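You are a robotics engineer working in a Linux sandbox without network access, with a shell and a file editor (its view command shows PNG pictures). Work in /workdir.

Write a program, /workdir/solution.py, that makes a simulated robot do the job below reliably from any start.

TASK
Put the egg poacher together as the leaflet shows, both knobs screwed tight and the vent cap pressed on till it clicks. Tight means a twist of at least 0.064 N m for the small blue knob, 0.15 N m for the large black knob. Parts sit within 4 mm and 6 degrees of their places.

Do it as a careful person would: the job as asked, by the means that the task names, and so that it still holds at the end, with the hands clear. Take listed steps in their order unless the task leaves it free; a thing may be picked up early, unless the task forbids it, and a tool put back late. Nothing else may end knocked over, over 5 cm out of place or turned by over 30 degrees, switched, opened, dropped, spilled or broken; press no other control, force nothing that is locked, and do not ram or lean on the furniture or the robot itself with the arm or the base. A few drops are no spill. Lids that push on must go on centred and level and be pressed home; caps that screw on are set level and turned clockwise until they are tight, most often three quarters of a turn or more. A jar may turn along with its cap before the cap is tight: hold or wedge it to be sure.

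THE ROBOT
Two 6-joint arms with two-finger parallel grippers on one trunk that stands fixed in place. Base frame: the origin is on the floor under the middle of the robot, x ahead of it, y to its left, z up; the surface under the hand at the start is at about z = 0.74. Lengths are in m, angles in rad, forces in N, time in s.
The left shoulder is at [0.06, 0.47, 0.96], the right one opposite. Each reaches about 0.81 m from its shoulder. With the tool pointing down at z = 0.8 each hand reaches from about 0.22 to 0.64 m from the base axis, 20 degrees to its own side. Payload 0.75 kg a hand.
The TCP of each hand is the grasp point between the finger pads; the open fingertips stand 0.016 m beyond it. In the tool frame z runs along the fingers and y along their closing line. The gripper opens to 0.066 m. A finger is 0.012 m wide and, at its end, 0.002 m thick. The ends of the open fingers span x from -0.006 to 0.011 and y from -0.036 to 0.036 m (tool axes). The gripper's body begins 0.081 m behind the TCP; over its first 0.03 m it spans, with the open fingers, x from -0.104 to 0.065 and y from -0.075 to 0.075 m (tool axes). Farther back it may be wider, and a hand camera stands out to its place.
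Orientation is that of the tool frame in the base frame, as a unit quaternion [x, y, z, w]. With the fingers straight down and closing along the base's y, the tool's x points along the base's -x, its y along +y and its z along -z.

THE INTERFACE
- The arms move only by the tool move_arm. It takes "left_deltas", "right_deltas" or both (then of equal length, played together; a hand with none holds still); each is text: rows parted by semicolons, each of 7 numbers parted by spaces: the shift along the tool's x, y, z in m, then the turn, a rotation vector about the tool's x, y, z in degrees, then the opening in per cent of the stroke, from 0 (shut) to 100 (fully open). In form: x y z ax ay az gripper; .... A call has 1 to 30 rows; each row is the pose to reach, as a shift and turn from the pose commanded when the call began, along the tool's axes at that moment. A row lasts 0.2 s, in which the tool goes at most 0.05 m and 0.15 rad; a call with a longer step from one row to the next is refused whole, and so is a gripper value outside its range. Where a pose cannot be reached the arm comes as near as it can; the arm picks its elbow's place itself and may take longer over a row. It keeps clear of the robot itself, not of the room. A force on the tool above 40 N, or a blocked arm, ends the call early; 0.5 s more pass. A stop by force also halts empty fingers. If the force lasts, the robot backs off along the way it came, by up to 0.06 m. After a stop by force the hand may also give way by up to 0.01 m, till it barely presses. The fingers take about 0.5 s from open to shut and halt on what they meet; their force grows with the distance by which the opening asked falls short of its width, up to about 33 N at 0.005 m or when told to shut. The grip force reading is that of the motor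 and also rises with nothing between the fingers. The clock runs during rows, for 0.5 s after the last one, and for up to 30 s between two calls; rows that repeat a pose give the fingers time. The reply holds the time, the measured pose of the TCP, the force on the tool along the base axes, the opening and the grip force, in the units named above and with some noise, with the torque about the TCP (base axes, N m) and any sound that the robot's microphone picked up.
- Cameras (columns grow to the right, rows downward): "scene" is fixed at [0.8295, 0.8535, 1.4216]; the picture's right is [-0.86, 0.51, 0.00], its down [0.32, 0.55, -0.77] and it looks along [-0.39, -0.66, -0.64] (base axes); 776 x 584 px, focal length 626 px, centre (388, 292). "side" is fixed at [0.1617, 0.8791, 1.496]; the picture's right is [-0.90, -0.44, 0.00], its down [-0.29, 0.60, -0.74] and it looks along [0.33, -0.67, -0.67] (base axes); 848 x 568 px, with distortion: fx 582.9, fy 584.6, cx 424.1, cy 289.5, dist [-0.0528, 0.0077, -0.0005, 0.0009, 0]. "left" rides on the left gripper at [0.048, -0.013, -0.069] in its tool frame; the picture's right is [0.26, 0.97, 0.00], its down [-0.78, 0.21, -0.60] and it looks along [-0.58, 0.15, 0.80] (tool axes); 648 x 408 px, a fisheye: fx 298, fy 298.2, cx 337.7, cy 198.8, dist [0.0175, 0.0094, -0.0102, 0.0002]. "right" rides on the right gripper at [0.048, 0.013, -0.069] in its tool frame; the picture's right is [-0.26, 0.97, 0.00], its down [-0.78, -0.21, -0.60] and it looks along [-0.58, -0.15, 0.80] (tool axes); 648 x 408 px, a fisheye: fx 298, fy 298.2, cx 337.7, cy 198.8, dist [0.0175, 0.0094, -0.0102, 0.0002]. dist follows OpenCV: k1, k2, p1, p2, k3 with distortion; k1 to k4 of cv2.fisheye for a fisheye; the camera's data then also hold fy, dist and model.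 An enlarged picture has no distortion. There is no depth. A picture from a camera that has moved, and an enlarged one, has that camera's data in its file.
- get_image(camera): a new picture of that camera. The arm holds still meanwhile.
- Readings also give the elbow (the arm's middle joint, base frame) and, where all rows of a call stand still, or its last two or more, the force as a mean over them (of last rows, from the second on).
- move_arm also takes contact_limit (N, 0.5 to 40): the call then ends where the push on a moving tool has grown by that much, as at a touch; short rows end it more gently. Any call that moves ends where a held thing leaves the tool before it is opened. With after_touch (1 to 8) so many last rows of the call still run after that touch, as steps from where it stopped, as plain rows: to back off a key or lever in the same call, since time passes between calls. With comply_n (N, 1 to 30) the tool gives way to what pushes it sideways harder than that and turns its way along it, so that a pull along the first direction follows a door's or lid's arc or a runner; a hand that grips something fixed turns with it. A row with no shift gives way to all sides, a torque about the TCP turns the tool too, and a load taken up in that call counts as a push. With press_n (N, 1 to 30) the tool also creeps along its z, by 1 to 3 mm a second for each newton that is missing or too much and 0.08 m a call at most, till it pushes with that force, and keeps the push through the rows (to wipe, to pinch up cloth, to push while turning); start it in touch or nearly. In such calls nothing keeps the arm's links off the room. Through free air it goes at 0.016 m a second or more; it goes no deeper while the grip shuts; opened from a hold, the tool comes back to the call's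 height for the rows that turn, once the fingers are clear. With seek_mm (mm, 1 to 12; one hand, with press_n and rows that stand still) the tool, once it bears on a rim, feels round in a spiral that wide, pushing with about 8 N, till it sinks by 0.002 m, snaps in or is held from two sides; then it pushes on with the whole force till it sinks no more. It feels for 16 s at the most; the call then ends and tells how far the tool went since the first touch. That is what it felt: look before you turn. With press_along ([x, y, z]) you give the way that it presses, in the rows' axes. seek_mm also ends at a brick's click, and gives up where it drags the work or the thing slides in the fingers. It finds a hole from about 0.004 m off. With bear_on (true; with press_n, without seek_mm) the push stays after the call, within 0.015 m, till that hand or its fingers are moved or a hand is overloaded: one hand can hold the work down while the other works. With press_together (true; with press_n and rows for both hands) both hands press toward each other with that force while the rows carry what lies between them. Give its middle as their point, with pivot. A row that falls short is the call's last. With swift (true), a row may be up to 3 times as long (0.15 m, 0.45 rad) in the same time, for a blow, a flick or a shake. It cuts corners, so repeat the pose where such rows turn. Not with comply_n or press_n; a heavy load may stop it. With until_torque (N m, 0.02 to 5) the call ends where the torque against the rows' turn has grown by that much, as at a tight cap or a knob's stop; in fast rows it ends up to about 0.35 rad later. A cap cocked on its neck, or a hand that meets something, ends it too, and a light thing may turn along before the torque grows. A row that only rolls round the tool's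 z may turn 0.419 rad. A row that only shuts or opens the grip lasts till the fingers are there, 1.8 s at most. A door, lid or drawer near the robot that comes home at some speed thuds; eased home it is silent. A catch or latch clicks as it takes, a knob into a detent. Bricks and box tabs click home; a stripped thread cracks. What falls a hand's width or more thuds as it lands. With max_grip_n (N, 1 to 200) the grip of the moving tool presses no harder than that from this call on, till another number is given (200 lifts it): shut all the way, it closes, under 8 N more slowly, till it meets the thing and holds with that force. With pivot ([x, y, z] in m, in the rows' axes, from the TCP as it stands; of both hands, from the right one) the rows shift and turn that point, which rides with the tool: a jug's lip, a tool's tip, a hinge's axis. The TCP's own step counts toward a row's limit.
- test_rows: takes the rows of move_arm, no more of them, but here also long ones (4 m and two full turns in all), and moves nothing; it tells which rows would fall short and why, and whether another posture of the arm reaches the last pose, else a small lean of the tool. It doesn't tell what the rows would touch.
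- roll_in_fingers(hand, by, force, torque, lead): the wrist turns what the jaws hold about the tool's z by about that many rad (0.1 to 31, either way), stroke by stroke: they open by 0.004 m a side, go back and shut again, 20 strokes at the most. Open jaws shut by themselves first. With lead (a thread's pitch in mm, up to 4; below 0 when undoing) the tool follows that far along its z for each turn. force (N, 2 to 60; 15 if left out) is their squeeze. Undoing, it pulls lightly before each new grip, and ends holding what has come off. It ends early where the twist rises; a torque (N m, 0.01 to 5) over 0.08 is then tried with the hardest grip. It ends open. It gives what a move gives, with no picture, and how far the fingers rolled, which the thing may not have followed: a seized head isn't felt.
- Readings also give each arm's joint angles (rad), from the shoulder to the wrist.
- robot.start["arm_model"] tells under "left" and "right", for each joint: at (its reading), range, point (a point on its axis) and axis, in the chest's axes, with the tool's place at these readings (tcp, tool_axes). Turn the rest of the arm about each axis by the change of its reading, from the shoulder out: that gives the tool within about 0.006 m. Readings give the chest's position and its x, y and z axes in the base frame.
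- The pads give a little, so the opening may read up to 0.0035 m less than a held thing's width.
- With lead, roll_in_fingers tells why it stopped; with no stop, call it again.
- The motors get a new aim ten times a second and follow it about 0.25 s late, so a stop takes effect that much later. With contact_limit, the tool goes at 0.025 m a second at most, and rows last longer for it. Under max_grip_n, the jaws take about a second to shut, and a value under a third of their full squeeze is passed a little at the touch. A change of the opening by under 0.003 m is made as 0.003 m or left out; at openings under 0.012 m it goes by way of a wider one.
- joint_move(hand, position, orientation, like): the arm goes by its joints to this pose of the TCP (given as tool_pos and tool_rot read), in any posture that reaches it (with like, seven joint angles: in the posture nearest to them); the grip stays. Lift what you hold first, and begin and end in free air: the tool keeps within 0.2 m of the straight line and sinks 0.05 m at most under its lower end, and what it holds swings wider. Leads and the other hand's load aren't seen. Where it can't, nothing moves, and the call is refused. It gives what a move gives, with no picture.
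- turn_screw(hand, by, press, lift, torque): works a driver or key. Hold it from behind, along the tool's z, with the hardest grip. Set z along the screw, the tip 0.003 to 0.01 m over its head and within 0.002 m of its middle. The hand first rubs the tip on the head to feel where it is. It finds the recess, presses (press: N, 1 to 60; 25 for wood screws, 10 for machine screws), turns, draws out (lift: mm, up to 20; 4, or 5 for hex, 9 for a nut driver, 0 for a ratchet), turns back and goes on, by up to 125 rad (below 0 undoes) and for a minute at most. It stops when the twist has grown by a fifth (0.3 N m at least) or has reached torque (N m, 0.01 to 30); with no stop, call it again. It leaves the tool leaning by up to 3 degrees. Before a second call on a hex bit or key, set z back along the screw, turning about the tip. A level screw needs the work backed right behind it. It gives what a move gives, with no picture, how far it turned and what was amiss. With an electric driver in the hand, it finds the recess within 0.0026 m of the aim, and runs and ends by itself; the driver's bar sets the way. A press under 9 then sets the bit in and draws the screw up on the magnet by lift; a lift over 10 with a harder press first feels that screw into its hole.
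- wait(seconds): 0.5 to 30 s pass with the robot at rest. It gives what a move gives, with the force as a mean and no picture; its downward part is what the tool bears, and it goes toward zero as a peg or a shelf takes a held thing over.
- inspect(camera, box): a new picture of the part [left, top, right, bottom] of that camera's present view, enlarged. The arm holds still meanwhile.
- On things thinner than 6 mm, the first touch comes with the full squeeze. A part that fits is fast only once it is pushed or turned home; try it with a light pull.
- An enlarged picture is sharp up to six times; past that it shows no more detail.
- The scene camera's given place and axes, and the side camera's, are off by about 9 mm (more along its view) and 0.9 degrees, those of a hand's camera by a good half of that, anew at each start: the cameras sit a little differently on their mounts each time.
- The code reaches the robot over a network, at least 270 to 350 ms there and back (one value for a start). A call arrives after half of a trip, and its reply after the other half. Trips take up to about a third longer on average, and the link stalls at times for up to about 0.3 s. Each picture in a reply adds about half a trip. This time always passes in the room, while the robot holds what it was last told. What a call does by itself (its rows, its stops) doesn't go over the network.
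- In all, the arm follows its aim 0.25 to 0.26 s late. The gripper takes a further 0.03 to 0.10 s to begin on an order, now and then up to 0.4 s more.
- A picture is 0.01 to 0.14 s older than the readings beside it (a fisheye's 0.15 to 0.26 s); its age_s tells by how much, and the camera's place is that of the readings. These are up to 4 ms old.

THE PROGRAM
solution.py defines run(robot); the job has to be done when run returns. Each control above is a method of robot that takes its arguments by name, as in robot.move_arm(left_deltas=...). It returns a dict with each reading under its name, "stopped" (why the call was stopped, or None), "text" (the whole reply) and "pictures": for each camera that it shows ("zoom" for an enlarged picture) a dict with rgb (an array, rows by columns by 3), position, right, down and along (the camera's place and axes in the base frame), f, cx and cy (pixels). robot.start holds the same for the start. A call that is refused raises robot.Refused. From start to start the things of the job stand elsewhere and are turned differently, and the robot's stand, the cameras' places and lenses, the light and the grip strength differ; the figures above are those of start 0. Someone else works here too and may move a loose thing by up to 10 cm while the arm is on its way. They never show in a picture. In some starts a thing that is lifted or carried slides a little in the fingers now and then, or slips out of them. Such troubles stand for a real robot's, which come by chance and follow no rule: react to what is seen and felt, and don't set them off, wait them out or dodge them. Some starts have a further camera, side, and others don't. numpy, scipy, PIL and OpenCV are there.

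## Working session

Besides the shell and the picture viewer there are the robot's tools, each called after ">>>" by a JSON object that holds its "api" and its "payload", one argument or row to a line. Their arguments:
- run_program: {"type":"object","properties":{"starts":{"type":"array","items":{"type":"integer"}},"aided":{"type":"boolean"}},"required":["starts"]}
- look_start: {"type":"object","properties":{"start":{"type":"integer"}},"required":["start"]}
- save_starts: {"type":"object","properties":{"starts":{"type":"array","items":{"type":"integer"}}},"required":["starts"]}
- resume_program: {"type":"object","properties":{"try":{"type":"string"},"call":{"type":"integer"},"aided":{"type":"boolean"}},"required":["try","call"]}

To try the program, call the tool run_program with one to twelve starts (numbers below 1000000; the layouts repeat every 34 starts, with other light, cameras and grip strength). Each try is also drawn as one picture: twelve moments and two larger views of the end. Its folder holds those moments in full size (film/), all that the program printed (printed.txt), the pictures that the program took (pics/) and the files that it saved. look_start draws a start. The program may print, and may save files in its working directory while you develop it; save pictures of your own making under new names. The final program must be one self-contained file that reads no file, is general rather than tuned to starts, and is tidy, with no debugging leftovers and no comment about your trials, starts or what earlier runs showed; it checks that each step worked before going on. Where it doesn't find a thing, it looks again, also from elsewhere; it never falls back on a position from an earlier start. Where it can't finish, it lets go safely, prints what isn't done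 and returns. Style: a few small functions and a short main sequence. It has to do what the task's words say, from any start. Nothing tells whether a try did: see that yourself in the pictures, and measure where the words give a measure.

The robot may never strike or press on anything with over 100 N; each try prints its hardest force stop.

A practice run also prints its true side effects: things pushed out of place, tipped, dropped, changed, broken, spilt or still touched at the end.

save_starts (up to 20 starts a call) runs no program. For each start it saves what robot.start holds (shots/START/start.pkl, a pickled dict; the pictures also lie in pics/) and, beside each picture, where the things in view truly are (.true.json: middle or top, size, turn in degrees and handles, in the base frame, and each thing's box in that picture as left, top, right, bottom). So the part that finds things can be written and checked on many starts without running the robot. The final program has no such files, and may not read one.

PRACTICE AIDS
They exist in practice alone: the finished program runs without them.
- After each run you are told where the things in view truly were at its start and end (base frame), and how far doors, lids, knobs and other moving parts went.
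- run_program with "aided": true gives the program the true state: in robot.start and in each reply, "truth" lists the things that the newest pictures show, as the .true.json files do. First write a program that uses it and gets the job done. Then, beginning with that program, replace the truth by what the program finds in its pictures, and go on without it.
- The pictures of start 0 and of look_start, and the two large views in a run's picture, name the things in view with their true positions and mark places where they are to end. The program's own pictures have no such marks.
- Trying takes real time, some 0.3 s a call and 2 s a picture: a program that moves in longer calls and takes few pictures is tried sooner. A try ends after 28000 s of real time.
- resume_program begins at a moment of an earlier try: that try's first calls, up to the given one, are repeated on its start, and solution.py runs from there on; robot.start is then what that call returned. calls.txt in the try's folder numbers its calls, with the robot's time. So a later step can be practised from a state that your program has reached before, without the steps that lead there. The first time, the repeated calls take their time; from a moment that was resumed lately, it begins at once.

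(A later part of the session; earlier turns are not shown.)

```bash
cd /workdir; cat src/c_arm.py
```

```text
# ---------------------------------------------------------------- arms

JOINTS = [0, 1, 3, 4, 5, 6]
ROLL = 2.85
STIFFNESS = np.array([250, 250, 250, 100, 145, 25])
HOLD = np.array([0, -15, -4, 0, 0, 0]) * 1e-3  # the command's lead over the joints at the start and after a stop
ERROR_SIZE = np.array([15, 25, 35, 50, 50, 40, 0.7, 0.3, 0.5, 6, 6, 6, 2, 2, 3]) * 1e-3


class Arm:
    """One arm with its hand camera.

    `error` holds what the readings don't tell: six joint offsets, the camera's
    offset on its mount and a shift of the base. Poses are true poses throughout.
    """

    def __init__(self, robot, name):
        self.robot, self.name, start = robot, name, robot.start
        model, picture = start["arm_model"][name], start["pictures"][name]
        self.zero, self.limits = np.array(model["at"])[JOINTS], np.array(model["range"])[JOINTS]
        self.pivots = np.array(model["point"])[JOINTS] + start["chest position"]
        self.axes = np.array(model["axis"])[JOINTS]
        self.axes /= norm(self.axes)[:, None]
        self.shoulder = self.pivots[1]
        self.rest = frame(np.add(model["tcp"], start["chest position"]), rot(rotvec(np.transpose(model["tool_axes"]))))
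        self.stated_mount = self.mount = inverse(self.rest) @ camera_pose(picture)
        self.q, self.command, self.sag = self.zero.copy(), self.zero + HOLD, np.zeros(6)
        self.reading, self.asked, self.heard = start, STROKE, ""
        self.load, self.held = None, np.eye(4)
        self.clockwise = np.eye(6)[5] * np.sign(self.axes[5] @ self.rest[:3, 2])
        self.white = table_colour(picture["rgb"])
        self.error, self.sightings, self.landmarks, self.mount_match = np.zeros(15), [], {}, 0
        at_tool = np.c_[self.chain(self.q)[1][:3], np.zeros((3, 9))] / (6 * MM)
        self.prior = np.diag(ERROR_SIZE ** -2.0) + at_tool.T @ at_tool
        self.error_spread = np.linalg.inv(self.prior)
        self.calibrate_mount(picture)

    def read(self, key):
        return np.array(self.reading[f"{self.name}_{key}"])

    # -- kinematics

    def chain(self, q):
        """The tool pose and its Jacobian at these joint angles."""
        motion, axes, pivots = np.eye(4), [], []
        for axis, pivot, angle in zip(self.axes, self.pivots, q - self.zero):
            axes.append(motion[:3, :3] @ axis)
            pivots.append(apply(motion, pivot))
            turn = rot(axis * angle)
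            motion = motion @ frame(pivot - turn @ pivot, turn)
        pose = motion @ self.rest
        return pose, np.hstack([np.cross(axes, pose[:3, 3] - pivots), axes]).T

    def true_chain(self, q):
        pose, jacobian = self.chain(q + self.error[:6])
        pose[:3, 3] += self.error[12:]
        return pose, jacobian

    @property
    def tool(self):
        return self.true_chain(self.q)[0]

    def reach(self, q):
        return norm(self.chain(q)[0][:2, 3] - self.shoulder[:2])

    def play(self, q):
        """How far each joint's command can go to and fro before friction lets the joint follow."""
        return np.array([4, 82 * self.reach(q), 16, 5, 8, 8]) * 1e-3

    def holding(self, q):
        """The command that bears the arm's weight at these joint angles, in the middle of the play."""
        return q + np.array([0, -40 * self.reach(q), -8, 0, 0, 0]) * 1e-3 + self.sag

    def solve(self, goal, q=None, spare=0.2):
        """Joint angles for a tool pose, or None where it is out of reach with so much bend to spare."""
        if norm(backed(goal, 0.2)[:3, 3] - self.shoulder) > 0.62:
            return None
        if q is None:
            swing = -bearing(goal[:3, 3] - self.shoulder)
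            q = np.array([swing, 0.7, 1.3, 0, 1.1, wrap(swing + bearing(-goal[:3, 0]))])
        for _ in range(20):
            pose, jacobian = self.true_chain(q)
            miss = twist_between(pose, goal)
            if abs(miss).max() < 1e-5:
                q = np.r_[q[:5], np.clip(wrap(q[5]), -3, 3)]
                inside = (q > self.limits[:, 0] + 0.03) & (q < self.limits[:, 1] - 0.03)
                return q if inside.all() and q[2] > 0.1 + spare and q[4] > 0.05 + spare / 2 else None
            step = np.linalg.solve(jacobian.T @ jacobian + 1e-7 * np.eye(6), jacobian.T @ miss)
            q = q + step * min(1, 0.4 / abs(step).max())
        return None

    def solve_all(self, goals):
        """Joint angles for all these poses, or None unless there is room for corrections at each."""
        joints = []
        for goal in goals:
            joints.append(self.solve(goal))
            if joints[-1] is None or abs(joints[-1][5]) > ROLL:
                return None
        return np.array(joints)

    def must_solve(self, goal, q=None):
        q = self.solve(goal, q, spare=0)
        if q is None:
            raise Failure(f"a pose is out of the {self.name} arm's reach")
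        return q

    def leaning(self, point, yaw, lean):
        """The tool pose at a point: camera looking toward `yaw`, fingers leaning away from the shoulder."""
        across = np.cross(heading(bearing(point - self.shoulder)), UP)
        return frame(point, rot(across * lean) @ rot(yaw * UP) @ DOWN)

    def reaching(self, point, yaw):
        """The most upright reachable pose at a point."""
        for lean in np.arange(0, 55, 3) * DEG:
            pose = self.leaning(point, yaw, lean)
            if self.solve(pose) is not None:
                return pose
        raise Failure(f"a place is out of the {self.name} arm's reach")

    # -- motion

    def send(self, commands, opening=None, **options):
        """Play joint commands as rows and take in the reply."""
        self.asked = self.asked if opening is None else opening
        origin = inverse(self.chain(self.command)[0])
        poses = [origin @ self.chain(command)[0] for command in commands]
        rows = [np.r_[pose[:3, 3], rotvec(pose[:3, :3]) / DEG, 100 * self.asked / STROKE] for pose in poses]
        steps = np.array([twist_between(a, b) for a, b in zip([np.eye(4)] + poses, poses)])
        if norm(steps[:, :3]).max() > 0.048 or norm(steps[:, 3:]).max() > 0.145:
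            options["swift"] = True
        options[f"{self.name}_deltas"] = ";".join(" ".join(f"{value:.5f}" for value in row) for row in rows)
        try:
            reply = self.robot.move_arm(**options)
        except self.robot.Refused as refusal:
            raise Failure(f"a move was refused ({refusal})") from refusal
        self.command = commands[-1].copy()
        self.take_in(reply)

    def take_in(self, reply):
        self.reading, self.heard = reply, self.heard + reply.get("heard", "")
        q = self.read("joint angles")[JOINTS]
        pose, jacobian = self.chain(q)
        gain = np.linalg.solve(jacobian[:3] @ jacobian[:3].T + 0.03 * np.eye(3), jacobian[:3]).T
        self.q = q + gain @ (self.read("tool_pos") - pose[:3, 3])
        if reply["stopped"] or "out of reach" in reply["text"]:
            self.command = self.q + HOLD

    def follow(self, path, opening=None, learn=0.03):
        """Run a joint path, leading each joint by its play; correct the sag by up to `learn` from the result."""
        for first in range(0, len(path), 30):
            rows = path[first:first + 30]
            half, before, commands = self.play(rows[-1]) / 2, self.q, []
            lead = np.clip(self.command - self.holding(self.q), -half, half)
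            for previous, q in zip([self.q] + rows, rows):
                lead = np.where(abs(q - previous) > 3e-4, np.sign(q - previous) * half, lead)
                commands.append(self.holding(q) + lead)
            self.send(commands, opening)
            if self.reading["stopped"]:
                raise Failure(f"the {self.name} arm was stopped: {self.reading['stopped']}")
            lag = self.command - self.holding(self.q)
            sliding = (abs(self.q - before) > 2e-3) & (abs(lead) >= half)
            self.sag = self.sag + np.clip(lag - np.where(sliding, lead, np.clip(lag, -half, half)), -learn, learn)

    def move(self, *goals, opening=None, speed=1.0):
        """Go through these tool poses in straight lines, more gently with a load."""
        shift, turn = np.multiply((0.032, 0.09) if self.load else (0.045, 0.25), speed)
        path = [self.q]
        for goal in goals:
            start, end = path[-1], self.must_solve(goal)
            origin, jacobian = self.true_chain(start)
            swing = max(abs(end - start).max(), norm(jacobian[3:] @ (end - start)))
            size = max(norm(goal[:3, 3] - origin[:3, 3]) / shift, swing / turn)
            for t in np.linspace(0, 1, int(size + 2.5) + 1)[1:]:
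                share = t * t * (2.5 - 1.5 * t) if size > 2 else t * (2 - t)
                q = start + share * (end - start)
                on_line = frame(origin[:3, 3] + share * (goal[:3, 3] - origin[:3, 3]), self.true_chain(q)[0][:3, :3])
                exact = self.solve(on_line, q)
                path.append(q if exact is None else exact)
        self.follow(path[1:], opening)

    def raised(self, pose, height):
        """The pose lifted to this height, and drawn in toward the shoulder if need be."""
        pose = lifted(pose, max(0, height - pose[2, 3]))
        inward = -heading(bearing(pose[:3, 3] - self.shoulder))
        for distance in np.cumsum(np.arange(30)) * MM:
            drawn = frame(pose[:3, 3] + distance * inward, pose[:3, :3])
            if self.solve(drawn) is not None:
                return drawn
        return pose

    def travel(self, goal, height=TABLE + 0.17, opening=None):
        """Go to a pose by way of a safe height."""
        far = norm(goal[:2, 3] - self.tool[:2, 3]) > 0.01
        ends = [self.raised(pose, height) for pose in (self.tool, goal) if far and pose[2, 3] < height - 0.01]
        self.move(*ends, goal, opening=opening)

    def trim(self, goal, learn=0.005):
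        """A short, exact move that leaves elbow and forearm still where they are nearly right."""
        q = self.solve(goal, self.q, spare=0)
        q = self.q.copy() if q is None else q
        still = [j for j in (2, 3) if abs(q[j] - self.q[j]) < 0.016]
        q[still] = self.q[still]
        pose, jacobian = self.true_chain(q)
        slope, miss = jacobian[np.ix_([0, 1, 2, 5], [0, 1, 4, 5])], twist_between(pose, goal)[[0, 1, 2, 5]]
        q[[0, 1, 4, 5]] += np.linalg.solve(slope.T @ slope + 5e-4 * np.eye(4), slope.T @ miss)
        self.follow([self.q + share * (q - self.q) for share in (0.6, 0.9, 1, 1)], learn=learn)

    def settle(self, goal, tolerance=MM):
        """Trim until the tool is there. If it doesn't get there, what holds it back is not taken for sag."""
        sag = self.sag
        for _ in range(4):
            miss = twist_between(self.tool, goal)
            if norm(miss[:3] * [1, 1, 0.5]) < tolerance and norm(miss[3:]) < 1.5 * DEG:
                return
            (self.trim if norm(miss[:3]) < 0.04 and norm(miss[3:]) < 8 * DEG else self.move)(goal)
        self.sag = (sag + self.sag) / 2

    def grip(self, opening):
        self.send([self.command], opening)
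        return float(self.read("opening"))

    def glide(self, change, rows, **options):
        """Change the joint command evenly; True if it ran without a stop."""
        self.send([self.command + change * share for share in np.linspace(0, 1, rows + 1)[1:]], **options)
        return not self.reading["stopped"]

    def roll(self, angle, **options):
        """Turn the hand clockwise by this angle, or as far as it goes; True if it ran without a stop."""
        now = self.q @ self.clockwise
        return self.glide(self.clockwise * (np.clip(now + angle, -ROLL, ROLL) - now), 30, **options)

    def bear(self, newtons):
        """Make the soft arm press straight down with about this force; with none, its joints rest where they are."""
        push = self.true_chain(self.q)[1][2] * -newtons / STIFFNESS
        push[1] += np.sign(push[1]) * self.play(self.q)[1] / 2
        self.glide(self.holding(self.q) + push - self.command, 2 + int(newtons / 5))

    def stir(self, middle, width):
        """Feel round this shift in widening loops, by waist and wrist alone; they go both ways, so that nothing rolls along."""
        angles = np.interp(range(30), (1, 7, 21, 28), (0, 5.3, -6, 0))
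        spiral = heading(angles)[:, :2] * np.r_[0, np.linspace(0.4, 1, 27), 0.3, 0][:, None] * width
        changes = np.zeros((30, 6))
        changes[:, [0, 4]] = np.linalg.solve(self.true_chain(self.q)[1][:2, [0, 4]], (middle + spiral).T).T
        self.send(self.command + changes + np.sign(np.diff(changes, axis=0, prepend=0)) * self.play(self.q) / 2)

    # -- camera and calibration

    def camera(self, q):
        """The true camera pose and its Jacobian with respect to `error`."""
        tool, jacobian = self.true_chain(q)
        pose = tool @ nudged(np.eye(4), self.error[6:12]) @ self.mount
        at_tool = np.hstack([jacobian, np.kron(np.eye(2), tool[:3, :3]), np.eye(6, 3)])
        return pose, shift_matrix(pose[:3, 3] - tool[:3, 3]) @ at_tool

    def drift(self, picture):
        """How far the tool had gone on from its last reading when a picture was taken."""
        return twist_between(self.chain(self.q)[0], camera_pose(picture) @ inverse(self.stated_mount))

    def look(self):
        """A view from the hand camera, taken again if the arm was still coming to rest."""
        for _ in range(3):
            picture = self.robot.get_image(camera=self.name)["pictures"][self.name]
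            if norm(self.drift(picture) * np.repeat([1, 0.25], 3)) < 1.5 * MM:
                break
            self.take_in(self.robot.wait(seconds=0.5))
        if self.mount_match < 0.7 and not self.load:
            self.calibrate_mount(picture)
        return self.view_of(picture)

    def view_of(self, picture):
        self.q = self.q + np.linalg.solve(self.chain(self.q)[1], self.drift(picture))
        view = View(picture, self.white)
        view.q, view.opening = self.q, float(self.read("opening"))
        self.place_view(view)
        for side in (-1, 1):
            corners = [finger_corners(view.opening, side, length) for length in (*np.arange(0, 0.09, 0.01), 0.11)]
            view.hide(apply(self.tool, np.vstack(corners)), 3)
        return view

    def place_view(self, view):
        view.camera, jacobian = self.camera(view.q)
        view.spread = jacobian @ self.error_spread @ jacobian.T + np.diag([MM] * 3 + [0.004] * 3) ** 2

    def calibrate_mount(self, picture):
        """Find the camera's true place on the hand from the fingers' silhouette."""
        guess = inverse(self.stated_mount)
        shift = shift_matrix(guess[:3, 3])
        spread = shift @ np.diag([3.5 * MM, 3.5 * MM, 7 * MM, 0.008, 0.008, 0.008]) ** 2 @ shift.T
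        edges = finger_edges(float(self.read("opening")))
        fit = fit_edges(View(picture, self.white), lambda _: edges, guess, spread, 45)
        if fit.match > self.mount_match:
            self.mount, self.mount_match = inverse(fit.pose), fit.match

    def note(self, view, fit, landmark, height):
        """Keep the sighting of a level part at a known height."""
        spread = fit.spread[:5, :5] * 4 + np.diag([1.2 * MM, 1.2 * MM, 0.8 * MM, 0.004, 0.004]) ** 2
        self.sightings.append((view.q, inverse(view.camera) @ fit.pose, np.linalg.inv(spread), landmark, height))

    def calibrate(self):
        """Estimate `error` anew from all the sightings."""
        places = {}
        for _ in range(6):
            terms = []
            for q, seen, weight, mark, z in self.sightings:
                camera, jacobian = self.camera(q)
                pose = camera @ seen
                miss = np.r_[pose[:3, 3] - [*places.setdefault(mark, pose[:2, 3]), z], np.cross(UP, pose[:3, 2])[:2]]
                terms.append((mark, miss, (shift_matrix(pose[:3, 3] - camera[:3, 3]) @ jacobian)[:5], weight))
            marks = list(places)
            normal = np.eye(15 + 2 * len(marks))
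            normal[:15, :15] = self.prior
            pull = np.r_[-self.prior @ self.error, np.zeros(2 * len(marks))]
            for mark, miss, jacobian, weight in terms:
                full = np.c_[jacobian, -np.kron([other == mark for other in marks], np.eye(5, 2))]
                weight = weight / (1 + miss @ weight @ miss / 15)
                normal += full.T @ weight @ full
                pull -= full.T @ weight @ miss
            step = np.linalg.solve(normal, pull)
            self.error = self.error + step[:15]
            places = {mark: places[mark] + shift for mark, shift in zip(marks, step[15:].reshape(-1, 2))}
        self.error_spread, self.landmarks = np.linalg.inv(normal)[:15, :15], places


def camera_pose(picture):
    return frame(picture["position"], rot(rotvec(np.transpose([picture[key] for key in ("right", "down", "along")]))))


def table_colour(rgb):
    colours = cv2.blur(rgb, (5, 5))[::4, ::4].reshape(-1, 3).astype(np.float32) + 1
    warmth = np.log(colours[:, 0] / colours[:, 2])
    bluish = (warmth < np.percentile(warmth, 25)) & (colours[:, 1] > 60)
    near = abs(warmth - np.median(warmth[bluish]) - 0.02) < 0.07
    return np.median(colours[near & (colours[:, 1] > 60)], 0)
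```

```bash
cd /workdir; cat src/e_handling.py
```

```text
# ---------------------------------------------------------------- handling

GRIPS = {  # part: height of the grip, width between the pads (mm), pads' offset from the roll axis
    CARRIER: (9, 16, 3), LID: (52.5, 14, 3), CUP: (42, 4, 3), COLLAR: (6, 50, 3),
    BLUE_KNOB: (12, 24, 0), BLACK_KNOB: (19, 36, 0), CAP: (9, 18, 2)}
PAD = 10.8 * MM
SHIFTS = (  # how a load may shift in the hand: along and about the tool's axes, downward, and the match it must gain
    ((1, 0.4, 1), (0.01, 0.01, 0.01), 0, 0), ((1, 0.4, 1), (0.01, 0.01, 0.01), 5, 0.03),
    ((2.5, 0.8, 2.5), (0.03, 0.12, 0.05), 0, 0.06), ((6, 2, 6), (0.07, 0.3, 0.12), 0, 0.15))
BODY = np.array([[x, y, -81] for x in (-30, 30) for y in (-75, -40, 40, 75)]
                + [[x, y, z] for x, z in ((-104, -81), (-65, -81), (65, -62), (40, -62)) for y in (-30, 0, 30)]) * MM


def gape(part):
    return min(STROKE, (GRIPS[part][1] + 20) * MM)


def pinches(thing, outward, by_rim):
    """Points at which the pads can meet on a thing, each with the direction of the squeeze.

    A cup's rim is taken on its near side, or on its high side if the cup is askew.
    """
    height, start = GRIPS[thing.part][0] * UP, 0 if thing.askew else outward - thing.yaw
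    if by_rim:
        sides = heading(start + np.arange(135, 226, 15) * DEG)
        local = [(30.5 * side + 23 * UP, side * np.cos(15 * DEG) - UP * np.sin(15 * DEG)) for side in sides if side[0] < 0.6]
    elif thing.part is CUP:
        local = [(31.5 * heading(0) + height, heading(0))] * (not thing.askew)
    else:
        local = [(height, side) for side in heading(start + np.arange(0, 180, 15) * DEG)]
    return [(apply(thing.pose, point * MM), thing.pose[:3, :3] @ squeeze) for point, squeeze in local]


def grips(arm, thing, lean, by_rim):
    """Tool poses whose fingers lean outward by this angle, each with the pose that the squeeze gives the thing.

    Only a cup may be tipped by the squeeze, and only away from the table.
    """
    for point, squeeze in pinches(thing, bearing(thing.xy - arm.shoulder[:2]), by_rim):
        for side in (-1, 1):
            tool = arm.leaning(point + 4 * MM * np.sin(lean) * UP, bearing(squeeze) - side * np.pi / 2, lean)
            tip = np.cross(squeeze, side * tool[:3, 1])
            squeezed = frame(point, rot(tip)) @ frame(-point) @ thing.pose
            if norm(tip) < 3 * DEG or (thing.part is CUP and squeezed[2, 3] > thing.pose[2, 3] - 2 * MM):
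                yield tool @ frame([-GRIPS[thing.part][2] * MM, 0, -PAD]), squeezed


def clearance(bench, tool, thing):
    """How far the open hand stays from the furniture and from the things other than this one."""
    fingers = [finger_corners(gape(thing.part), side, length) for side in (-1, 1) for length in np.arange(0, 0.08, 0.015)]
    points = apply(tool, np.vstack(fingers + [BODY]))
    x, y, radius, top = bench.footprints(thing, fine=thing.aloft).T
    beside = norm(points[:, None, :2] - np.c_[x, y]) - radius
    body = points[-len(BODY):]
    leaflet = 0.72 + 0.3 * (body[:, 2] - TABLE) - body[:, 0] + np.maximum(0, abs(body[:, 1] - 0.2) - 0.33)
    platform = np.maximum(points[:, 0] - 0.195, points[:, 2] - TABLE - 0.05)
    return min(np.maximum(beside, points[:, 2:] - top).min(), body[:, 2].min() - TABLE, leaflet.min(), platform.min())


def reaches(arm, tool):
    """Joint angles at a tool pose if the arm also has room to come and go there, else None."""
    joints = arm.solve_all([tool, backed(tool, 0.03), lifted(tool, 0.01)])
    return None if joints is None or joints[:, 4].min() < 0.17 or abs(joints[:, 3]).max() > 1 else joints[0]


def best_grip(bench, arms, thing, most_lean, margin, suits=None, by_rim=False):
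    """The most upright grip, clear by this margin, that reaches a thing and suits its seat; or None.

    A grip is an arm, its tool's pose in the thing's frame and the held thing's pose in the tool's.
    """
    for lean in np.arange(0, most_lean + 1, 4) * DEG:
        for arm in arms:
            options = []
            for tool, squeezed in grips(arm, thing, lean, by_rim):
                q = reaches(arm, tool)
                free = -1 if q is None else clearance(bench, tool, thing)
                if free > margin and (thing.part in SMALL or q[2] > 0.55):
                    held = inverse(tool) @ squeezed
                    merit = min(free, 0.02) / 0.01 - abs(q[5]) - abs(q[3]) + min(q[2], 0.7) - 20 * thing.askew * held[2, 2]
                    options.append((merit, inverse(thing.pose) @ tool, held))
            for _, grip, held in sorted(options, key=lambda option: -option[0]):
                if suits is None or suits(arm, held):
                    return arm, grip, held
    return None


def workable(bench, arm, tool, thing, margin=6 * MM):
    return clearance(bench, tool, thing) > margin + 5 * MM and reaches(arm, tool) is not None


def slanted(part, pose, lean=38 * DEG, roll=0.0):
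    """The tool pose across a tumbled part, with the hand leaning toward the part's top."""
    axes = rot(pose[:3, 1] * lean) @ rot((bearing(pose[:, 1]) - np.pi / 2 + roll) * UP) @ DOWN
    point = apply(pose, GRIPS[part][0] * MM * UP) + 4 * MM * np.sin(lean) * UP
    return frame(point, axes) @ frame([-3.5 * MM, 0, -PAD])


def righting_grip(bench, arms, thing, margin):
    """A leaning grip that can give a tumbled thing a quarter turn, else any that can move it; or None."""
    for attitude in [()] + [(lean * DEG, roll) for lean in (0, 15, -15, 30, -30) for roll in (0, np.pi)]:
        for arm in arms:
            for spin in YAWS[::10] if thing.pose[2, 2] < -0.7 else [0]:
                pose = thing.pose @ upright((0, 0), 0, spin)
                tool = slanted(thing.part, pose, *attitude)
                if workable(bench, arm, tool, thing, margin):
                    return arm, inverse(thing.pose) @ tool, inverse(tool) @ pose
    return None


def pick(bench, thing, choose):
    """Steer the fingers round a thing and lift it a little. choose(arms) gives an arm and a grip."""
    part, choice = thing.part, choose(bench.arms)
    if choice is None:
        raise Failure(f"no grip reaches the {part.name}")
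    arm, grip, _ = choice
    for back in (0.1, 0.075, 0.05):
        above = arm.raised(backed(thing.pose @ grip, back), thing.level + (0.17 if part in LARGE else 0.13))
        if arm.solve(above) is not None:
            break
    bench.use(arm).travel(above, opening=STROKE)
    must_see(bench, arm, thing, arm.look(), 6 * MM if thing.aloft or thing.askew else 0.03)
    _, grip, held = choose([arm]) or choice
    if arm.solve(thing.pose @ grip, spare=0.1) is None:
        raise Failure(f"the {part.name} is out of reach now")
    arm.travel(arm.raised(backed(thing.pose @ grip, 0.045), 0), above[2, 3])
    must_see(bench, arm, thing, arm.look(), 5 * MM)
    arm.settle(arm.raised(backed(thing.pose @ grip, 0.045), 0), 3 * MM)
    arm.move(backed(thing.pose @ grip, 0.025), opening=gape(part))
    sight(bench, arm, thing, arm.look(), 2 * MM, 0.25)
    arm.trim(backed(thing.pose @ grip, 0.01))
    arm.settle(thing.pose @ grip)
    arm.load, arm.held = thing, inverse(arm.tool) @ thing.pose @ grip @ held
    arm.held[1, 3] = held[1, 3]
    close_on(arm, thing)
    clear = arm.raised(lifted(arm.tool, 0.02), 0)
    for _ in range(3):
        if arm.tool[2, 3] < clear[2, 3] - 8 * MM:
            arm.move(clear)
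    measure_load(arm, arm.look())
    return arm


def holds(arm, part):
    return bool(arm.read("opening") > (GRIPS[part][1] * 0.8 - 2) * MM)


def check_grip(arm, part):
    if not holds(arm, part):
        raise Failure(f"the {part.name} is not in the hand")


def close_on(arm, thing):
    arm.grip(0)
    thing.fitted &= holds(arm, thing.part)
    check_grip(arm, thing.part)


def measure_load(arm, view):
    """Measure anew how the load lies in the hand, allowing for a slide, and blank it out of the view."""
    part, guess = arm.load.part, arm.tool @ arm.held
    check_grip(arm, part)
    to_part = shift_matrix(guess[:3, 3] - apply(arm.tool, PAD * UP)) @ np.kron(np.eye(2), arm.tool[:3, :3])
    best = 0.3
    for along, about, down, cost in SHIFTS * (part is not LID):
        spread = to_part @ np.diag([*np.multiply(along, MM), *about]) ** 2 @ to_part.T + np.diag(np.eye(6)[2] * down * MM) ** 2
        fit = fit_edges(view, lambda pose: outline(part, view, pose), guess, spread, 4 + 6 * max(*along, down), part.rough * MM)
        if fit.match - cost > best:
            best, arm.held = fit.match - cost, inverse(arm.tool) @ fit.pose
    view.hide_part(part, arm.tool @ arm.held)
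    return view


def holding_at(arm, pose):
    """The tool pose that puts the load at this pose."""
    return pose @ inverse(arm.held)


def carry(bench, arm, pose):
    """Take the load to a pose, just high enough to clear what lies on the way."""
    now, part = arm.tool @ arm.held, arm.load.part
    width = max(part.radius, 0.04 + 0.16 * norm(arm.tool[:2, 2]))
    way = swept(np.array([[*now[:2, 3], width, 0]]), (pose - now)[:2, 3])
    tops = [cylinder[3] for cylinder in bench.footprints(arm.load) if gap(way, cylinder[None]) < 0.02]
    arm.travel(arm.raised(holding_at(arm, pose), 0), max(tops + [TABLE]) + 0.035 + arm.tool[2, 3] - now[2, 3])


def off(arm, pose):
    """How far the load is from this pose."""
    return (arm.tool @ arm.held - pose)[:3, 3]


def descend(arm, pose):
    """Lower the load in short steps until it is at this pose or rests on something."""
    height = off(arm, pose)[2]
    while height > -2 * MM and off(arm, pose)[2] < height + 5.5 * MM:
        height = max(height - 4 * MM, -2.5 * MM)
        arm.trim(holding_at(arm, lifted(pose, height)), learn=0)


def release(arm):
    """Take the strain out of the arm, so that it doesn't spring, and open: a little from a cup, wide from the rest."""
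    width = arm.read("opening")
    arm.bear(2)
    arm.grip(min(STROKE, width + (11 if width < 8 * MM else 26) * MM))


def withdraw(arm):
    arm.move(arm.raised(backed(arm.tool, 0.025), 0), arm.raised(backed(arm.tool, 0.05), 0))


def let_go(arm, level):
    """Leave the load where it rests."""
    pose = arm.tool @ arm.held
    arm.load.moved_to(pose[:2, 3], level, bearing(pose[:, 0]))
    release(arm)
    arm.load = None
    withdraw(arm)


def free_places(bench, arm, least_reach):
    """Clear places on the table for the load: near ones first, and those where it can be taken again upright."""
    thing, places = arm.load, bench.places
    others = np.vstack([bench.footprints(thing), bench.reserved])
    free = np.minimum(bench.room, (norm(places[:, None] - others[:, :2]) - others[:, 2]).min(1)) - thing.part.radius
    reach = norm(places - arm.shoulder[:2]) + 0.03 * (thing.part is CUP)
    cost = norm(places - thing.xy) + 4 * np.maximum(0, 0.04 - free) + 6 * np.maximum(0, reach - 0.55)
    usable = (free > 0.012) & (reach > least_reach) & (reach < 0.74)
    return places[usable][np.argsort(cost[usable])]


def standing_poses(bench, arm):
    """Poses on the table for a load that stood upright."""
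    thing, fingers = arm.load, holding_at(arm, upright((0, 0), 0))[:3, 2]
    for xy in free_places(bench, arm, max(0.3, 0.17 + 0.62 * np.arccos(min(1, -fingers[2]))))[:300]:
        for outward in (bearing(thing.xy - arm.shoulder[:2]) - thing.yaw, bearing(fingers)):
            yield upright(xy, TABLE, bearing(xy - arm.shoulder[:2]) - outward)


def righted_poses(bench, arm):
    """Poses on the table for a tumbled load: upright or nearly so, else such that the next grip can turn it."""
    thing, places = arm.load, free_places(bench, arm, 0.33)[:900:15]
    for tilt in np.array([6, 12, 90, 96, 102, 180]) * DEG:
        for xy in places:
            for pose in (resting(thing.part, xy, yaw, tilt) for yaw in YAWS[::8]):
                if tilt < 1 or workable(bench, arm, slanted(thing.part, pose), thing):
                    yield pose


def put_down(bench, arm):
    """Set the load down at the best free place, or else where it came from."""
    thing = arm.load
    poses = (righted_poses if thing.tumbled else standing_poses)(bench, arm)
    pose = next((pose for pose in poses if workable(bench, arm, holding_at(arm, pose), thing)), None)
    pose, level = (thing.pose, thing.level) if pose is None else (pose, TABLE)
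    carry(bench, arm, lifted(pose, 0.025))
    measure_load(arm, arm.look())
    arm.settle(arm.raised(holding_at(arm, lifted(pose, 0.008)), 0), 3 * MM)
    descend(arm, frame(pose[:3, 3] + off(arm, pose) * [1, 1, 0], pose[:3, :3]))
    let_go(arm, level)


def any_grip(bench, arms, thing):
    """A grip that can move a thing: with a leaning hand if it lies far off, with little room if it lies hemmed in."""
    for margin in np.array([6, 1, -4, -12]) * MM:
        if thing.tumbled:
            choice = righting_grip(bench, arms, thing, margin)
        else:
            choice = (best_grip(bench, arms, thing, 32, margin)
                      or (thing.part is CUP and best_grip(bench, arms, thing, 56, margin, by_rim=True))
                      or best_grip(bench, arms, thing, 56, margin))
        if choice:
            return choice
    return None


def set_aside(bench, thing):
    """Move a thing to a free place on the table within upright reach."""
    put_down(bench, pick(bench, thing, lambda arms: any_grip(bench, arms, thing)))
```

```bash
cd /workdir; cat src/f_task.py src/g_run.py
```

```text
# ---------------------------------------------------------------- the pan

WORK = np.array([0.32, 0.03])


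def hook(arm, centre, pull):
    """The tool pose with open fingers against the inside of the pan's wall, on the side of the pull."""
    tip = np.r_[centre + 80 * MM * pull, TABLE + 0.036]
    pose = arm.reaching(tip + 0.016 * UP, bearing(-pull))
    return frame(tip - 0.016 * pose[:3, 2], pose[:3, :3])


def in_the_way(bench, pan):
    """The things that the pan would run into on its way to the work place."""
    bench.reserved = swept(pan.footprint, WORK - pan.xy)
    blocking = []
    for thing in bench.things:
        own = pan.footprint[:1 if thing.part is LID else None]
        closest = gap(thing.footprint, swept(own, WORK - pan.xy))
        if thing is not pan and closest < min(0.012, gap(thing.footprint, own) - 0.003):
            blocking.append(thing)
    return sorted(blocking, key=lambda thing: thing.part.radius)


def drag_pan(bench, pan):
    """Hook the fingers into the pan and draw it to the work place."""
    pull = (WORK - pan.xy) / norm(WORK - pan.xy)
    arm = min(bench.arms, key=lambda arm: max(norm(xy + 0.08 * pull - arm.shoulder[:2]) for xy in (pan.xy, WORK)))
    bench.use(arm).travel(arm.raised(hook(arm, pan.xy, pull), TABLE + 0.19), opening=STROKE)
    must_see(bench, arm, pan, arm.look(), 0.03)
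    pull = (WORK - pan.xy) / norm(WORK - pan.xy)
    start = hook(arm, pan.xy - 0.012 * pull, pull)
    arm.move(arm.raised(lifted(start, 0.045), 0), start, opening=0.03)
    arm.move(hook(arm, WORK - min(0.01, norm(WORK - pan.xy)) * pull, pull), speed=0.3)
    arm.trim(hook(arm, WORK, pull), learn=0)
    end = hook(arm, WORK - 0.012 * pull, pull)
    arm.move(end, arm.raised(end, TABLE + 0.08))
    arm.move(arm.raised(end, TABLE + 0.19), opening=STROKE)
    pan.moved_to(WORK, TABLE, pan.yaw)
    must_see(bench, arm, pan, arm.look(), 0.06)


def bring_pan(bench, pan):
    """Clear the way and bring the pan to where both hands can work upright."""
    for _ in range(4):
        if norm(WORK - pan.xy) < 8 * MM:
            pan.fitted = True
            return
        for thing in in_the_way(bench, pan):
            persist(bench, thing, set_aside)
        drag_pan(bench, pan)
    raise Failure("the pan doesn't come to the work place")


# ---------------------------------------------------------------- assembly

SEATS = {  # part: what it sits on, its foot's distance from that one's axis and its height on it, its way in (mm)
    CARRIER: (PAN, 0, 46, 16), BLUE_KNOB: (CARRIER, 0, 14.5, 8), CUP: (CARRIER, 56, -23.5, 26),
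    LID: (PAN, 0, 56, 6), COLLAR: (LID, 0, 46, 16), BLACK_KNOB: (LID, 0, 54, 8), CAP: (VENT, 0, 48.5, 8)}
TWISTS = {BLUE_KNOB: 0.064, BLACK_KNOB: 0.15}
MOST_LEAN = {CUP: 32, BLUE_KNOB: 0, BLACK_KNOB: 0}
TRIES = 8


def seats(bench, part):
    """The poses that the part may end in."""
    base, radius, height, _ = SEATS[part]
    if part is CUP:
        poses = [upright(heading(turn) * radius * MM, height * MM, turn) for turn in np.arange(45, 360, 90) * DEG]
    else:
        poses = [upright((0, 0), height * MM, turn) for turn in np.arange(0, 6.28, part.period or 10 * DEG)]
    taken = [thing.xy for thing in bench.stack if thing.part is part]
    return [pose for pose in bench[base].pose @ np.array(poses) if all(norm(xy - pose[:2, 3]) > 0.03 for xy in taken)]


def tipped(arm, pose, lean):
    """A pose leaning a little toward the shoulder, which lengthens the arm's reach."""
    return nudged(pose, np.r_[0, 0, 0, np.cross(heading(bearing(pose[:3, 3] - arm.shoulder)), UP) * lean])


def awkwardness(bench, arm, part, seat, tool, roll):
    """Cups fill the left side first, the cap keeps the lid's middle in view and knobs need room to turn."""
    if part is CUP:
        over = arm.load is not None and norm(off(arm, seat)[:2]) < 0.035
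        return -norm(seat[:2, 3] - bench.right.shoulder[:2]) - over
    if part is CAP:
        return -tool[:3, 0] @ bench[VENT].pose[:3, 0]
    return abs(roll + ROLL) if part in TWISTS else abs(roll)


def best_seat(bench, arm, part, held):
    """The seat that suits a part held like this best; None if none is in reach."""
    options = []
    for seat in seats(bench, part):
        for lean in np.array([0, 3, 6] if part is CUP else [0]) * DEG:
            pose = tipped(arm, seat, lean)
            tool = pose @ inverse(held)
            joints = arm.solve_all([tool, lifted(tool, (SEATS[part][3] + 5) * MM)])
            if joints is not None and tool[2, 2] < -np.cos(24 * DEG):
                options.append((awkwardness(bench, arm, part, seat, tool, joints[0] @ arm.clockwise), len(options), pose))
                break
    return min(options)[2] if options else None


def fetch(bench, thing):
    """Take a thing in a grip that also reaches its seat; first bring it nearer if there is no such grip."""
    def choose(arms):
        return best_grip(bench, arms, thing, MOST_LEAN.get(thing.part, 20), -0.02 if thing.aloft else 6 * MM,
                         lambda arm, held: best_seat(bench, arm, thing.part, held) is not None)

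    for _ in range(4):
        choice = choose(bench.arms)
        if choice:
            break
        set_aside(bench, thing)
    if choice and thing.part in LARGE:
        for turn in (90, 0):
            inspect_stack(bench, choice[0], turn)
    elif choice and choice[0] is not bench.witness:
        inspect_stack(bench, choice[0])
    return pick(bench, thing, choose)


def sight_base(bench, arm, part, view):
    """Update what a part sits on, and with it all that is fitted; False if the view doesn't tell where that is."""
    base = bench[SEATS[part][0]]
    seen = sight_stack(bench, arm, view, 3 * MM)
    if base.part is CARRIER:
        base.vote(view)
        return sight(bench, arm, base, view, 2 * MM) or seen
    return sight(bench, arm, base, view, 3 * MM, 0.35) if base.part is VENT else seen


def seat_of_load(bench, arm, within=1.0):
    seat = best_seat(bench, arm, arm.load.part, arm.held)
    if seat is None or norm(off(arm, seat)[:2]) > within:
        raise Failure(f"the seat of the {arm.load.part.name} is out of reach")
    return seat


def offer(bench, arm):
    """Hold the load just above the way in to its seat, steered by the camera; returns the seat's pose."""
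    part = arm.load.part
    base, way_in = bench[SEATS[part][0]], SEATS[part][3] * MM
    seen = part in LARGE
    if seen:
        shift_stack(bench, arm.landmarks.get(base.landmark, base.xy) - base.xy)
    carry(bench, arm, lifted(seat_of_load(bench, arm), way_in + 0.025))
    for height in (0.009, 0.004):
        view = measure_load(arm, arm.look())
        seen |= part in SMALL and sight_base(bench, arm, part, view)
        seat = seat_of_load(bench, arm, 0.05)
        arm.settle(holding_at(arm, lifted(seat, way_in + height)), 0.7 * MM)
    if not seen:
        raise Failure(f"the {base.part.name} doesn't show")
    return seat


def sink(arm, newtons):
    """Bear down until the hand sinks no more."""
    for _ in range(5):
        before = arm.tool[2, 3]
        arm.bear(newtons)
        if arm.tool[2, 3] > before - 1.5 * MM:
            return


def feel_in(arm, seat, width):
    """Bear lightly on the load and feel round its seat for the way in."""
    sink(arm, 4)
    arm.stir(-off(arm, seat)[:2], width)
    sink(arm, 4)


def lower(bench, arm, seat):
    """Lower the load into its seat, feeling round where it catches or might; True if it is down.

    The lid is left to sink the last bit by itself, so that the hand doesn't shake the cups through it.
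    """
    part = arm.load.part
    seat, down = lifted(seat, 5.5 * MM * (part is LID)), (2.2 if part is CAP else 3.2) * MM
    descend(arm, seat)
    for attempt, width in enumerate([3.5, 5] if part is CAP else [4, 6, 8]):
        if off(arm, seat)[2] > down or (part in (COLLAR, CAP) and not attempt):
            feel_in(arm, seat, width * MM)
    return off(arm, seat)[2] < down or "snap" in arm.heard


def on_stud(bench, arm):
    """Whether the held knob stays on its stud's axis while the waist pushes it to either side."""
    part, offsets = arm.load.part, []
    push = np.eye(6)[0] * (4 * MM / arm.reach(arm.q) + arm.play(arm.q)[0] / 2)
    for change in (push, -2 * push):
        arm.glide(change, 3)
        sight_base(bench, arm, part, measure_load(arm, arm.look()))
        offsets.append(off(arm, bench[SEATS[part][0]].pose)[:2])
    arm.glide(push, 3)
    return norm(offsets).max() < 4.5 * MM and norm(offsets[0] - offsets[1]) < 3.5 * MM


def start_thread(bench, arm, seat):
    """Set a knob on its stud and give it a first turn; True if it has caught, else it is turned back."""
    descend(arm, lifted(seat, 6 * MM))
    feel_in(arm, seat, 3.5 * MM)
    if off(arm, seat)[2] > 8.5 * MM:
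        feel_in(arm, seat, 6 * MM)
    if off(arm, seat)[2] > 10 * MM:
        return False
    arm.bear(10)
    before = arm.q @ arm.clockwise
    arm.roll(2 * ROLL, until_torque=0.1)
    arm.bear(2)
    caught = on_stud(bench, arm)
    if not caught:
        arm.roll(before - arm.q @ arm.clockwise - 0.1)
    return caught


def set_in(bench, arm):
    """Bring the load into its seat, offering it anew where it misses; returns the seat's pose."""
    part, arm.heard = arm.load.part, ""
    for _ in range(3):
        seat = offer(bench, arm)
        if (start_thread if part in TWISTS else lower)(bench, arm, seat):
            return seat
    raise Failure(f"the {part.name} doesn't go in")


def check_seated(bench, arm, thing):
    """Look from above whether a thing sits in its place."""
    part = thing.part
    arm.move(arm.raised(arm.tool, max(thing.level + 0.11, TABLE + 0.2)), opening=STROKE)
    view = arm.look()
    must_see(bench, arm, thing, view, 3 * MM)
    view.hide_part(part, thing.pose)
    sight_base(bench, arm, part, view)
    if min(norm(seat[:2, 3] - thing.xy) for seat in seats(bench, part)) > (14 if part is LID else 8) * MM:
        raise Failure(f"the {part.name} doesn't sit in its place")


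def stirred_up(bench):
    for thing in bench.stack:
        thing.moved_to(*thing.place)


def install(bench, thing):
    arm = fetch(bench, thing)
    set_in(bench, arm)
    base, _, height, _ = SEATS[thing.part]
    flats = bearing(arm.tool[:, 0])
    let_go(arm, bench[base].level + height * MM)
    stirred_up(bench)
    if thing.part in TWISTS:
        thing.moved_to(bench[base].xy, thing.level, flats)
    else:
        check_seated(bench, arm, thing)
    thing.fitted = True


# ---------------------------------------------------------------- the knobs and the cap

def knob_grip(arm, knob, way=1):
    """The upright tool pose on a knob's flats with the most room to turn this way; None if there is none."""
    height = knob.level + (GRIPS[knob.part][0] + 1) * MM + PAD
    tools = [upright(knob.xy, height, knob.yaw + turn) @ frame(0, DOWN) for turn in np.arange(0, 360, 90) * DEG]
    tools = [tool for tool in tools if arm.solve_all([tool]) is not None]
    return min(tools, key=lambda tool: way * arm.solve(tool) @ arm.clockwise, default=None)


def approach_knob(bench, knob, way=1):
    """Bring an open hand over a knob on its stud."""
    arm = next((arm for arm in (bench.busy, *bench.arms) if knob_grip(arm, knob) is not None), None)
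    if arm is None:
        raise Failure(f"the {knob.part.name} is out of reach")
    if arm is not bench.witness:
        inspect_stack(bench, arm)
    bench.use(arm).travel(arm.raised(lifted(knob_grip(arm, knob, way), 0.045), 0), opening=STROKE)
    base = bench[SEATS[knob.part][0]]
    if not sight_base(bench, arm, knob.part, arm.look()):
        raise Failure(f"the {base.part.name} doesn't show")
    knob.moved_to(base.xy, knob.level, knob.yaw)
    return arm


def turn_knob(bench, knob, angle, newtons, **options):
    """Take a knob, turn it clockwise while bearing on it, and open again; True if nothing stopped it."""
    arm = bench.busy
    tool = knob_grip(arm, knob, np.sign(angle))
    if tool is None:
        raise Failure(f"the {knob.part.name} is out of reach")
    arm.move(tool)
    arm.settle(tool, 1.5 * MM)
    close_on(arm, knob)
    arm.bear(newtons)
    free = arm.roll(angle, **options)
    release(arm)
    shift_stack(bench, arm.tool[:2, 3] - knob.xy)
    knob.moved_to(knob.xy, knob.level, bearing(arm.tool[:, 0]))
    return free


def tighten(bench, knob):
    """Turn a knob slowly, bearing on it so that the work doesn't turn along; True if it is tight."""
    return not turn_knob(bench, knob, 1.2, 20, until_torque=TWISTS[knob.part] + 0.17)


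def screw_tight(bench, knob):
    arm = approach_knob(bench, knob)
    for _ in range(16):
        if not turn_knob(bench, knob, 2 * ROLL, 12, until_torque=0.07) and tighten(bench, knob):
            withdraw(arm)
            return
    raise Failure(f"the {knob.part.name} doesn't get tight")


def skew(bench, knob):
    """How far the part under a knob is turned from the pan's handle."""
    base = bench[SEATS[knob.part][0]]
    stirred_up(bench)
    base.votes = 0.0
    for turn in (30, -30):
        sight_base(bench, bench.busy, knob.part, inspect_stack(bench, bench.busy, turn))
    return wrap(base.yaw - bench[PAN].yaw, base.part.period)


def fasten(bench, knob):
    """Screw a knob tight; then, with its weight taken off, turn the part under it until it lines up with the handle."""
    screw_tight(bench, knob)
    for _ in range(4):
        angle = skew(bench, knob)
        if abs(angle) < 2.5 * DEG:
            return
        arm = approach_knob(bench, knob, np.sign(angle))
        turn_knob(bench, knob, angle, -4)
        if not tighten(bench, knob):
            raise Failure(f"the {knob.part.name} has come loose")
        withdraw(arm)
    raise Failure(f"the {SEATS[knob.part][0].name} doesn't line up with the handle")


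def fingertips_on(arm, cap):
    """The tool pose with the shut fingertips on the middle of the cap's top."""
    top = cap.pose[:3, 3] + CAP.height * MM * UP
    axes = arm.reaching(top + 0.016 * UP, bearing(-arm.tool[:, 0]))[:3, :3]
    return frame(top, axes) @ frame(-finger_corners(0, 1, 0)[:2].mean(0))


def press_home(bench, cap):
    """Unless the cap has snapped on already, press on its top ever harder until it does."""
    arm = bench.busy
    if "snap" in arm.heard:
        return
    for height in (0.05, 0.02):
        arm.travel(arm.raised(lifted(fingertips_on(arm, cap), height), 0), opening=STROKE)
        must_see(bench, arm, cap, arm.look(), 3 * MM)
    arm.grip(0)
    arm.settle(lifted(fingertips_on(arm, cap), 4 * MM))
    arm.trim(fingertips_on(arm, cap), learn=0)
    for newtons in range(5, 50, 5):
        if "snap" not in arm.heard:
            sink(arm, newtons)
    arm.bear(0)
    withdraw(arm)
    if "snap" not in arm.heard:
        raise Failure("the vent cap doesn't click")


# ---------------------------------------------------------------- the job

def over_seat(bench, part, xy):
    ready = any(thing.part is SEATS[part][0] for thing in bench.stack)
    return ready and any(norm(seat[:2, 3] - xy) < 0.025 for seat in seats(bench, part))


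def note_fall(bench, arm):
    """Expect a load that has left the hand right below it: in its seat if it was over that, else on the table."""
    thing, pose = arm.load, arm.tool @ arm.held
    base, _, height, _ = SEATS[thing.part]
    level = bench[base].level + height * MM if over_seat(bench, thing.part, pose[:2, 3]) else TABLE
    thing.moved_to(pose[:2, 3], level, bearing(pose[:, 0]))


def free_hand(bench):
    """Set down what the busy hand still holds and raise the open hand."""
    arm = bench.busy
    if arm.load and holds(arm, arm.load.part):
        put_down(bench, arm)
    if arm.load:
        note_fall(bench, arm)
    if arm.asked == 0:
        release(arm)
    arm.load = None
    arm.move(arm.raised(arm.tool, TABLE + 0.2))


def recover(bench, thing):
    """Free the hand and find a thing anew; stand a small one on the table if it lies askew or astray on others."""
    free_hand(bench)
    bench.witness = None
    if thing.fitted:
        inspect_stack(bench, bench.busy)
        return
    for _ in range(5):
        search(bench, thing)
        astray = thing.askew or (thing.aloft and not over_seat(bench, thing.part, thing.xy))
        if thing.part in LARGE or not astray:
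            return
        set_aside(bench, thing)
    raise Failure(f"the {thing.part.name} doesn't stand up")


def persist(bench, thing, step):
    """Try a step on a thing several times, recovering after each failure."""
    for attempt in range(TRIES):
        try:
            if attempt:
                recover(bench, thing)
            return step(bench, thing)
        except Failure as trouble:
            print(f"Trying again, as {trouble}.")
    raise Failure(f"the {thing.part.name} could not be handled")


def in_order(bench, parts):
    return [thing for part in parts
            for thing in sorted(bench.things, key=lambda thing: norm(thing.xy - bench.left.shoulder[:2])) if thing.part is part]


def assemble(bench, thing):
    """Set a thing in its seat, unless it is there already, and make it fast."""
    if thing.part is CAP and bench.things[-1].part is not VENT:
        lid = bench[LID]
        bench.things.append(Thing(VENT, lid.pose @ frame([56 * MM, 0, 0]), lid.level, fitted=True))
    if not thing.fitted:
        install(bench, thing)
    if thing.part in TWISTS:
        fasten(bench, thing)
    elif thing.part is CAP:
        press_home(bench, thing)




def run(robot):
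    bench = Bench(robot)
    try:
        survey(bench)
        persist(bench, bench[PAN], bring_pan)
        for thing in in_order(bench, SEATS):
            persist(bench, thing, assemble)
        print("The egg poacher is put together.")
    except Failure as trouble:
        missing = [thing.part.name for thing in bench.things if not thing.fitted]
        print(f"Not done, as {trouble}. Not fitted: {', '.join(missing) or 'nothing'}.")
    try:
        free_hand(bench)
        bench.use(None)
    except Failure as trouble:
        print(f"The hand is not clear, as {trouble}.")
```

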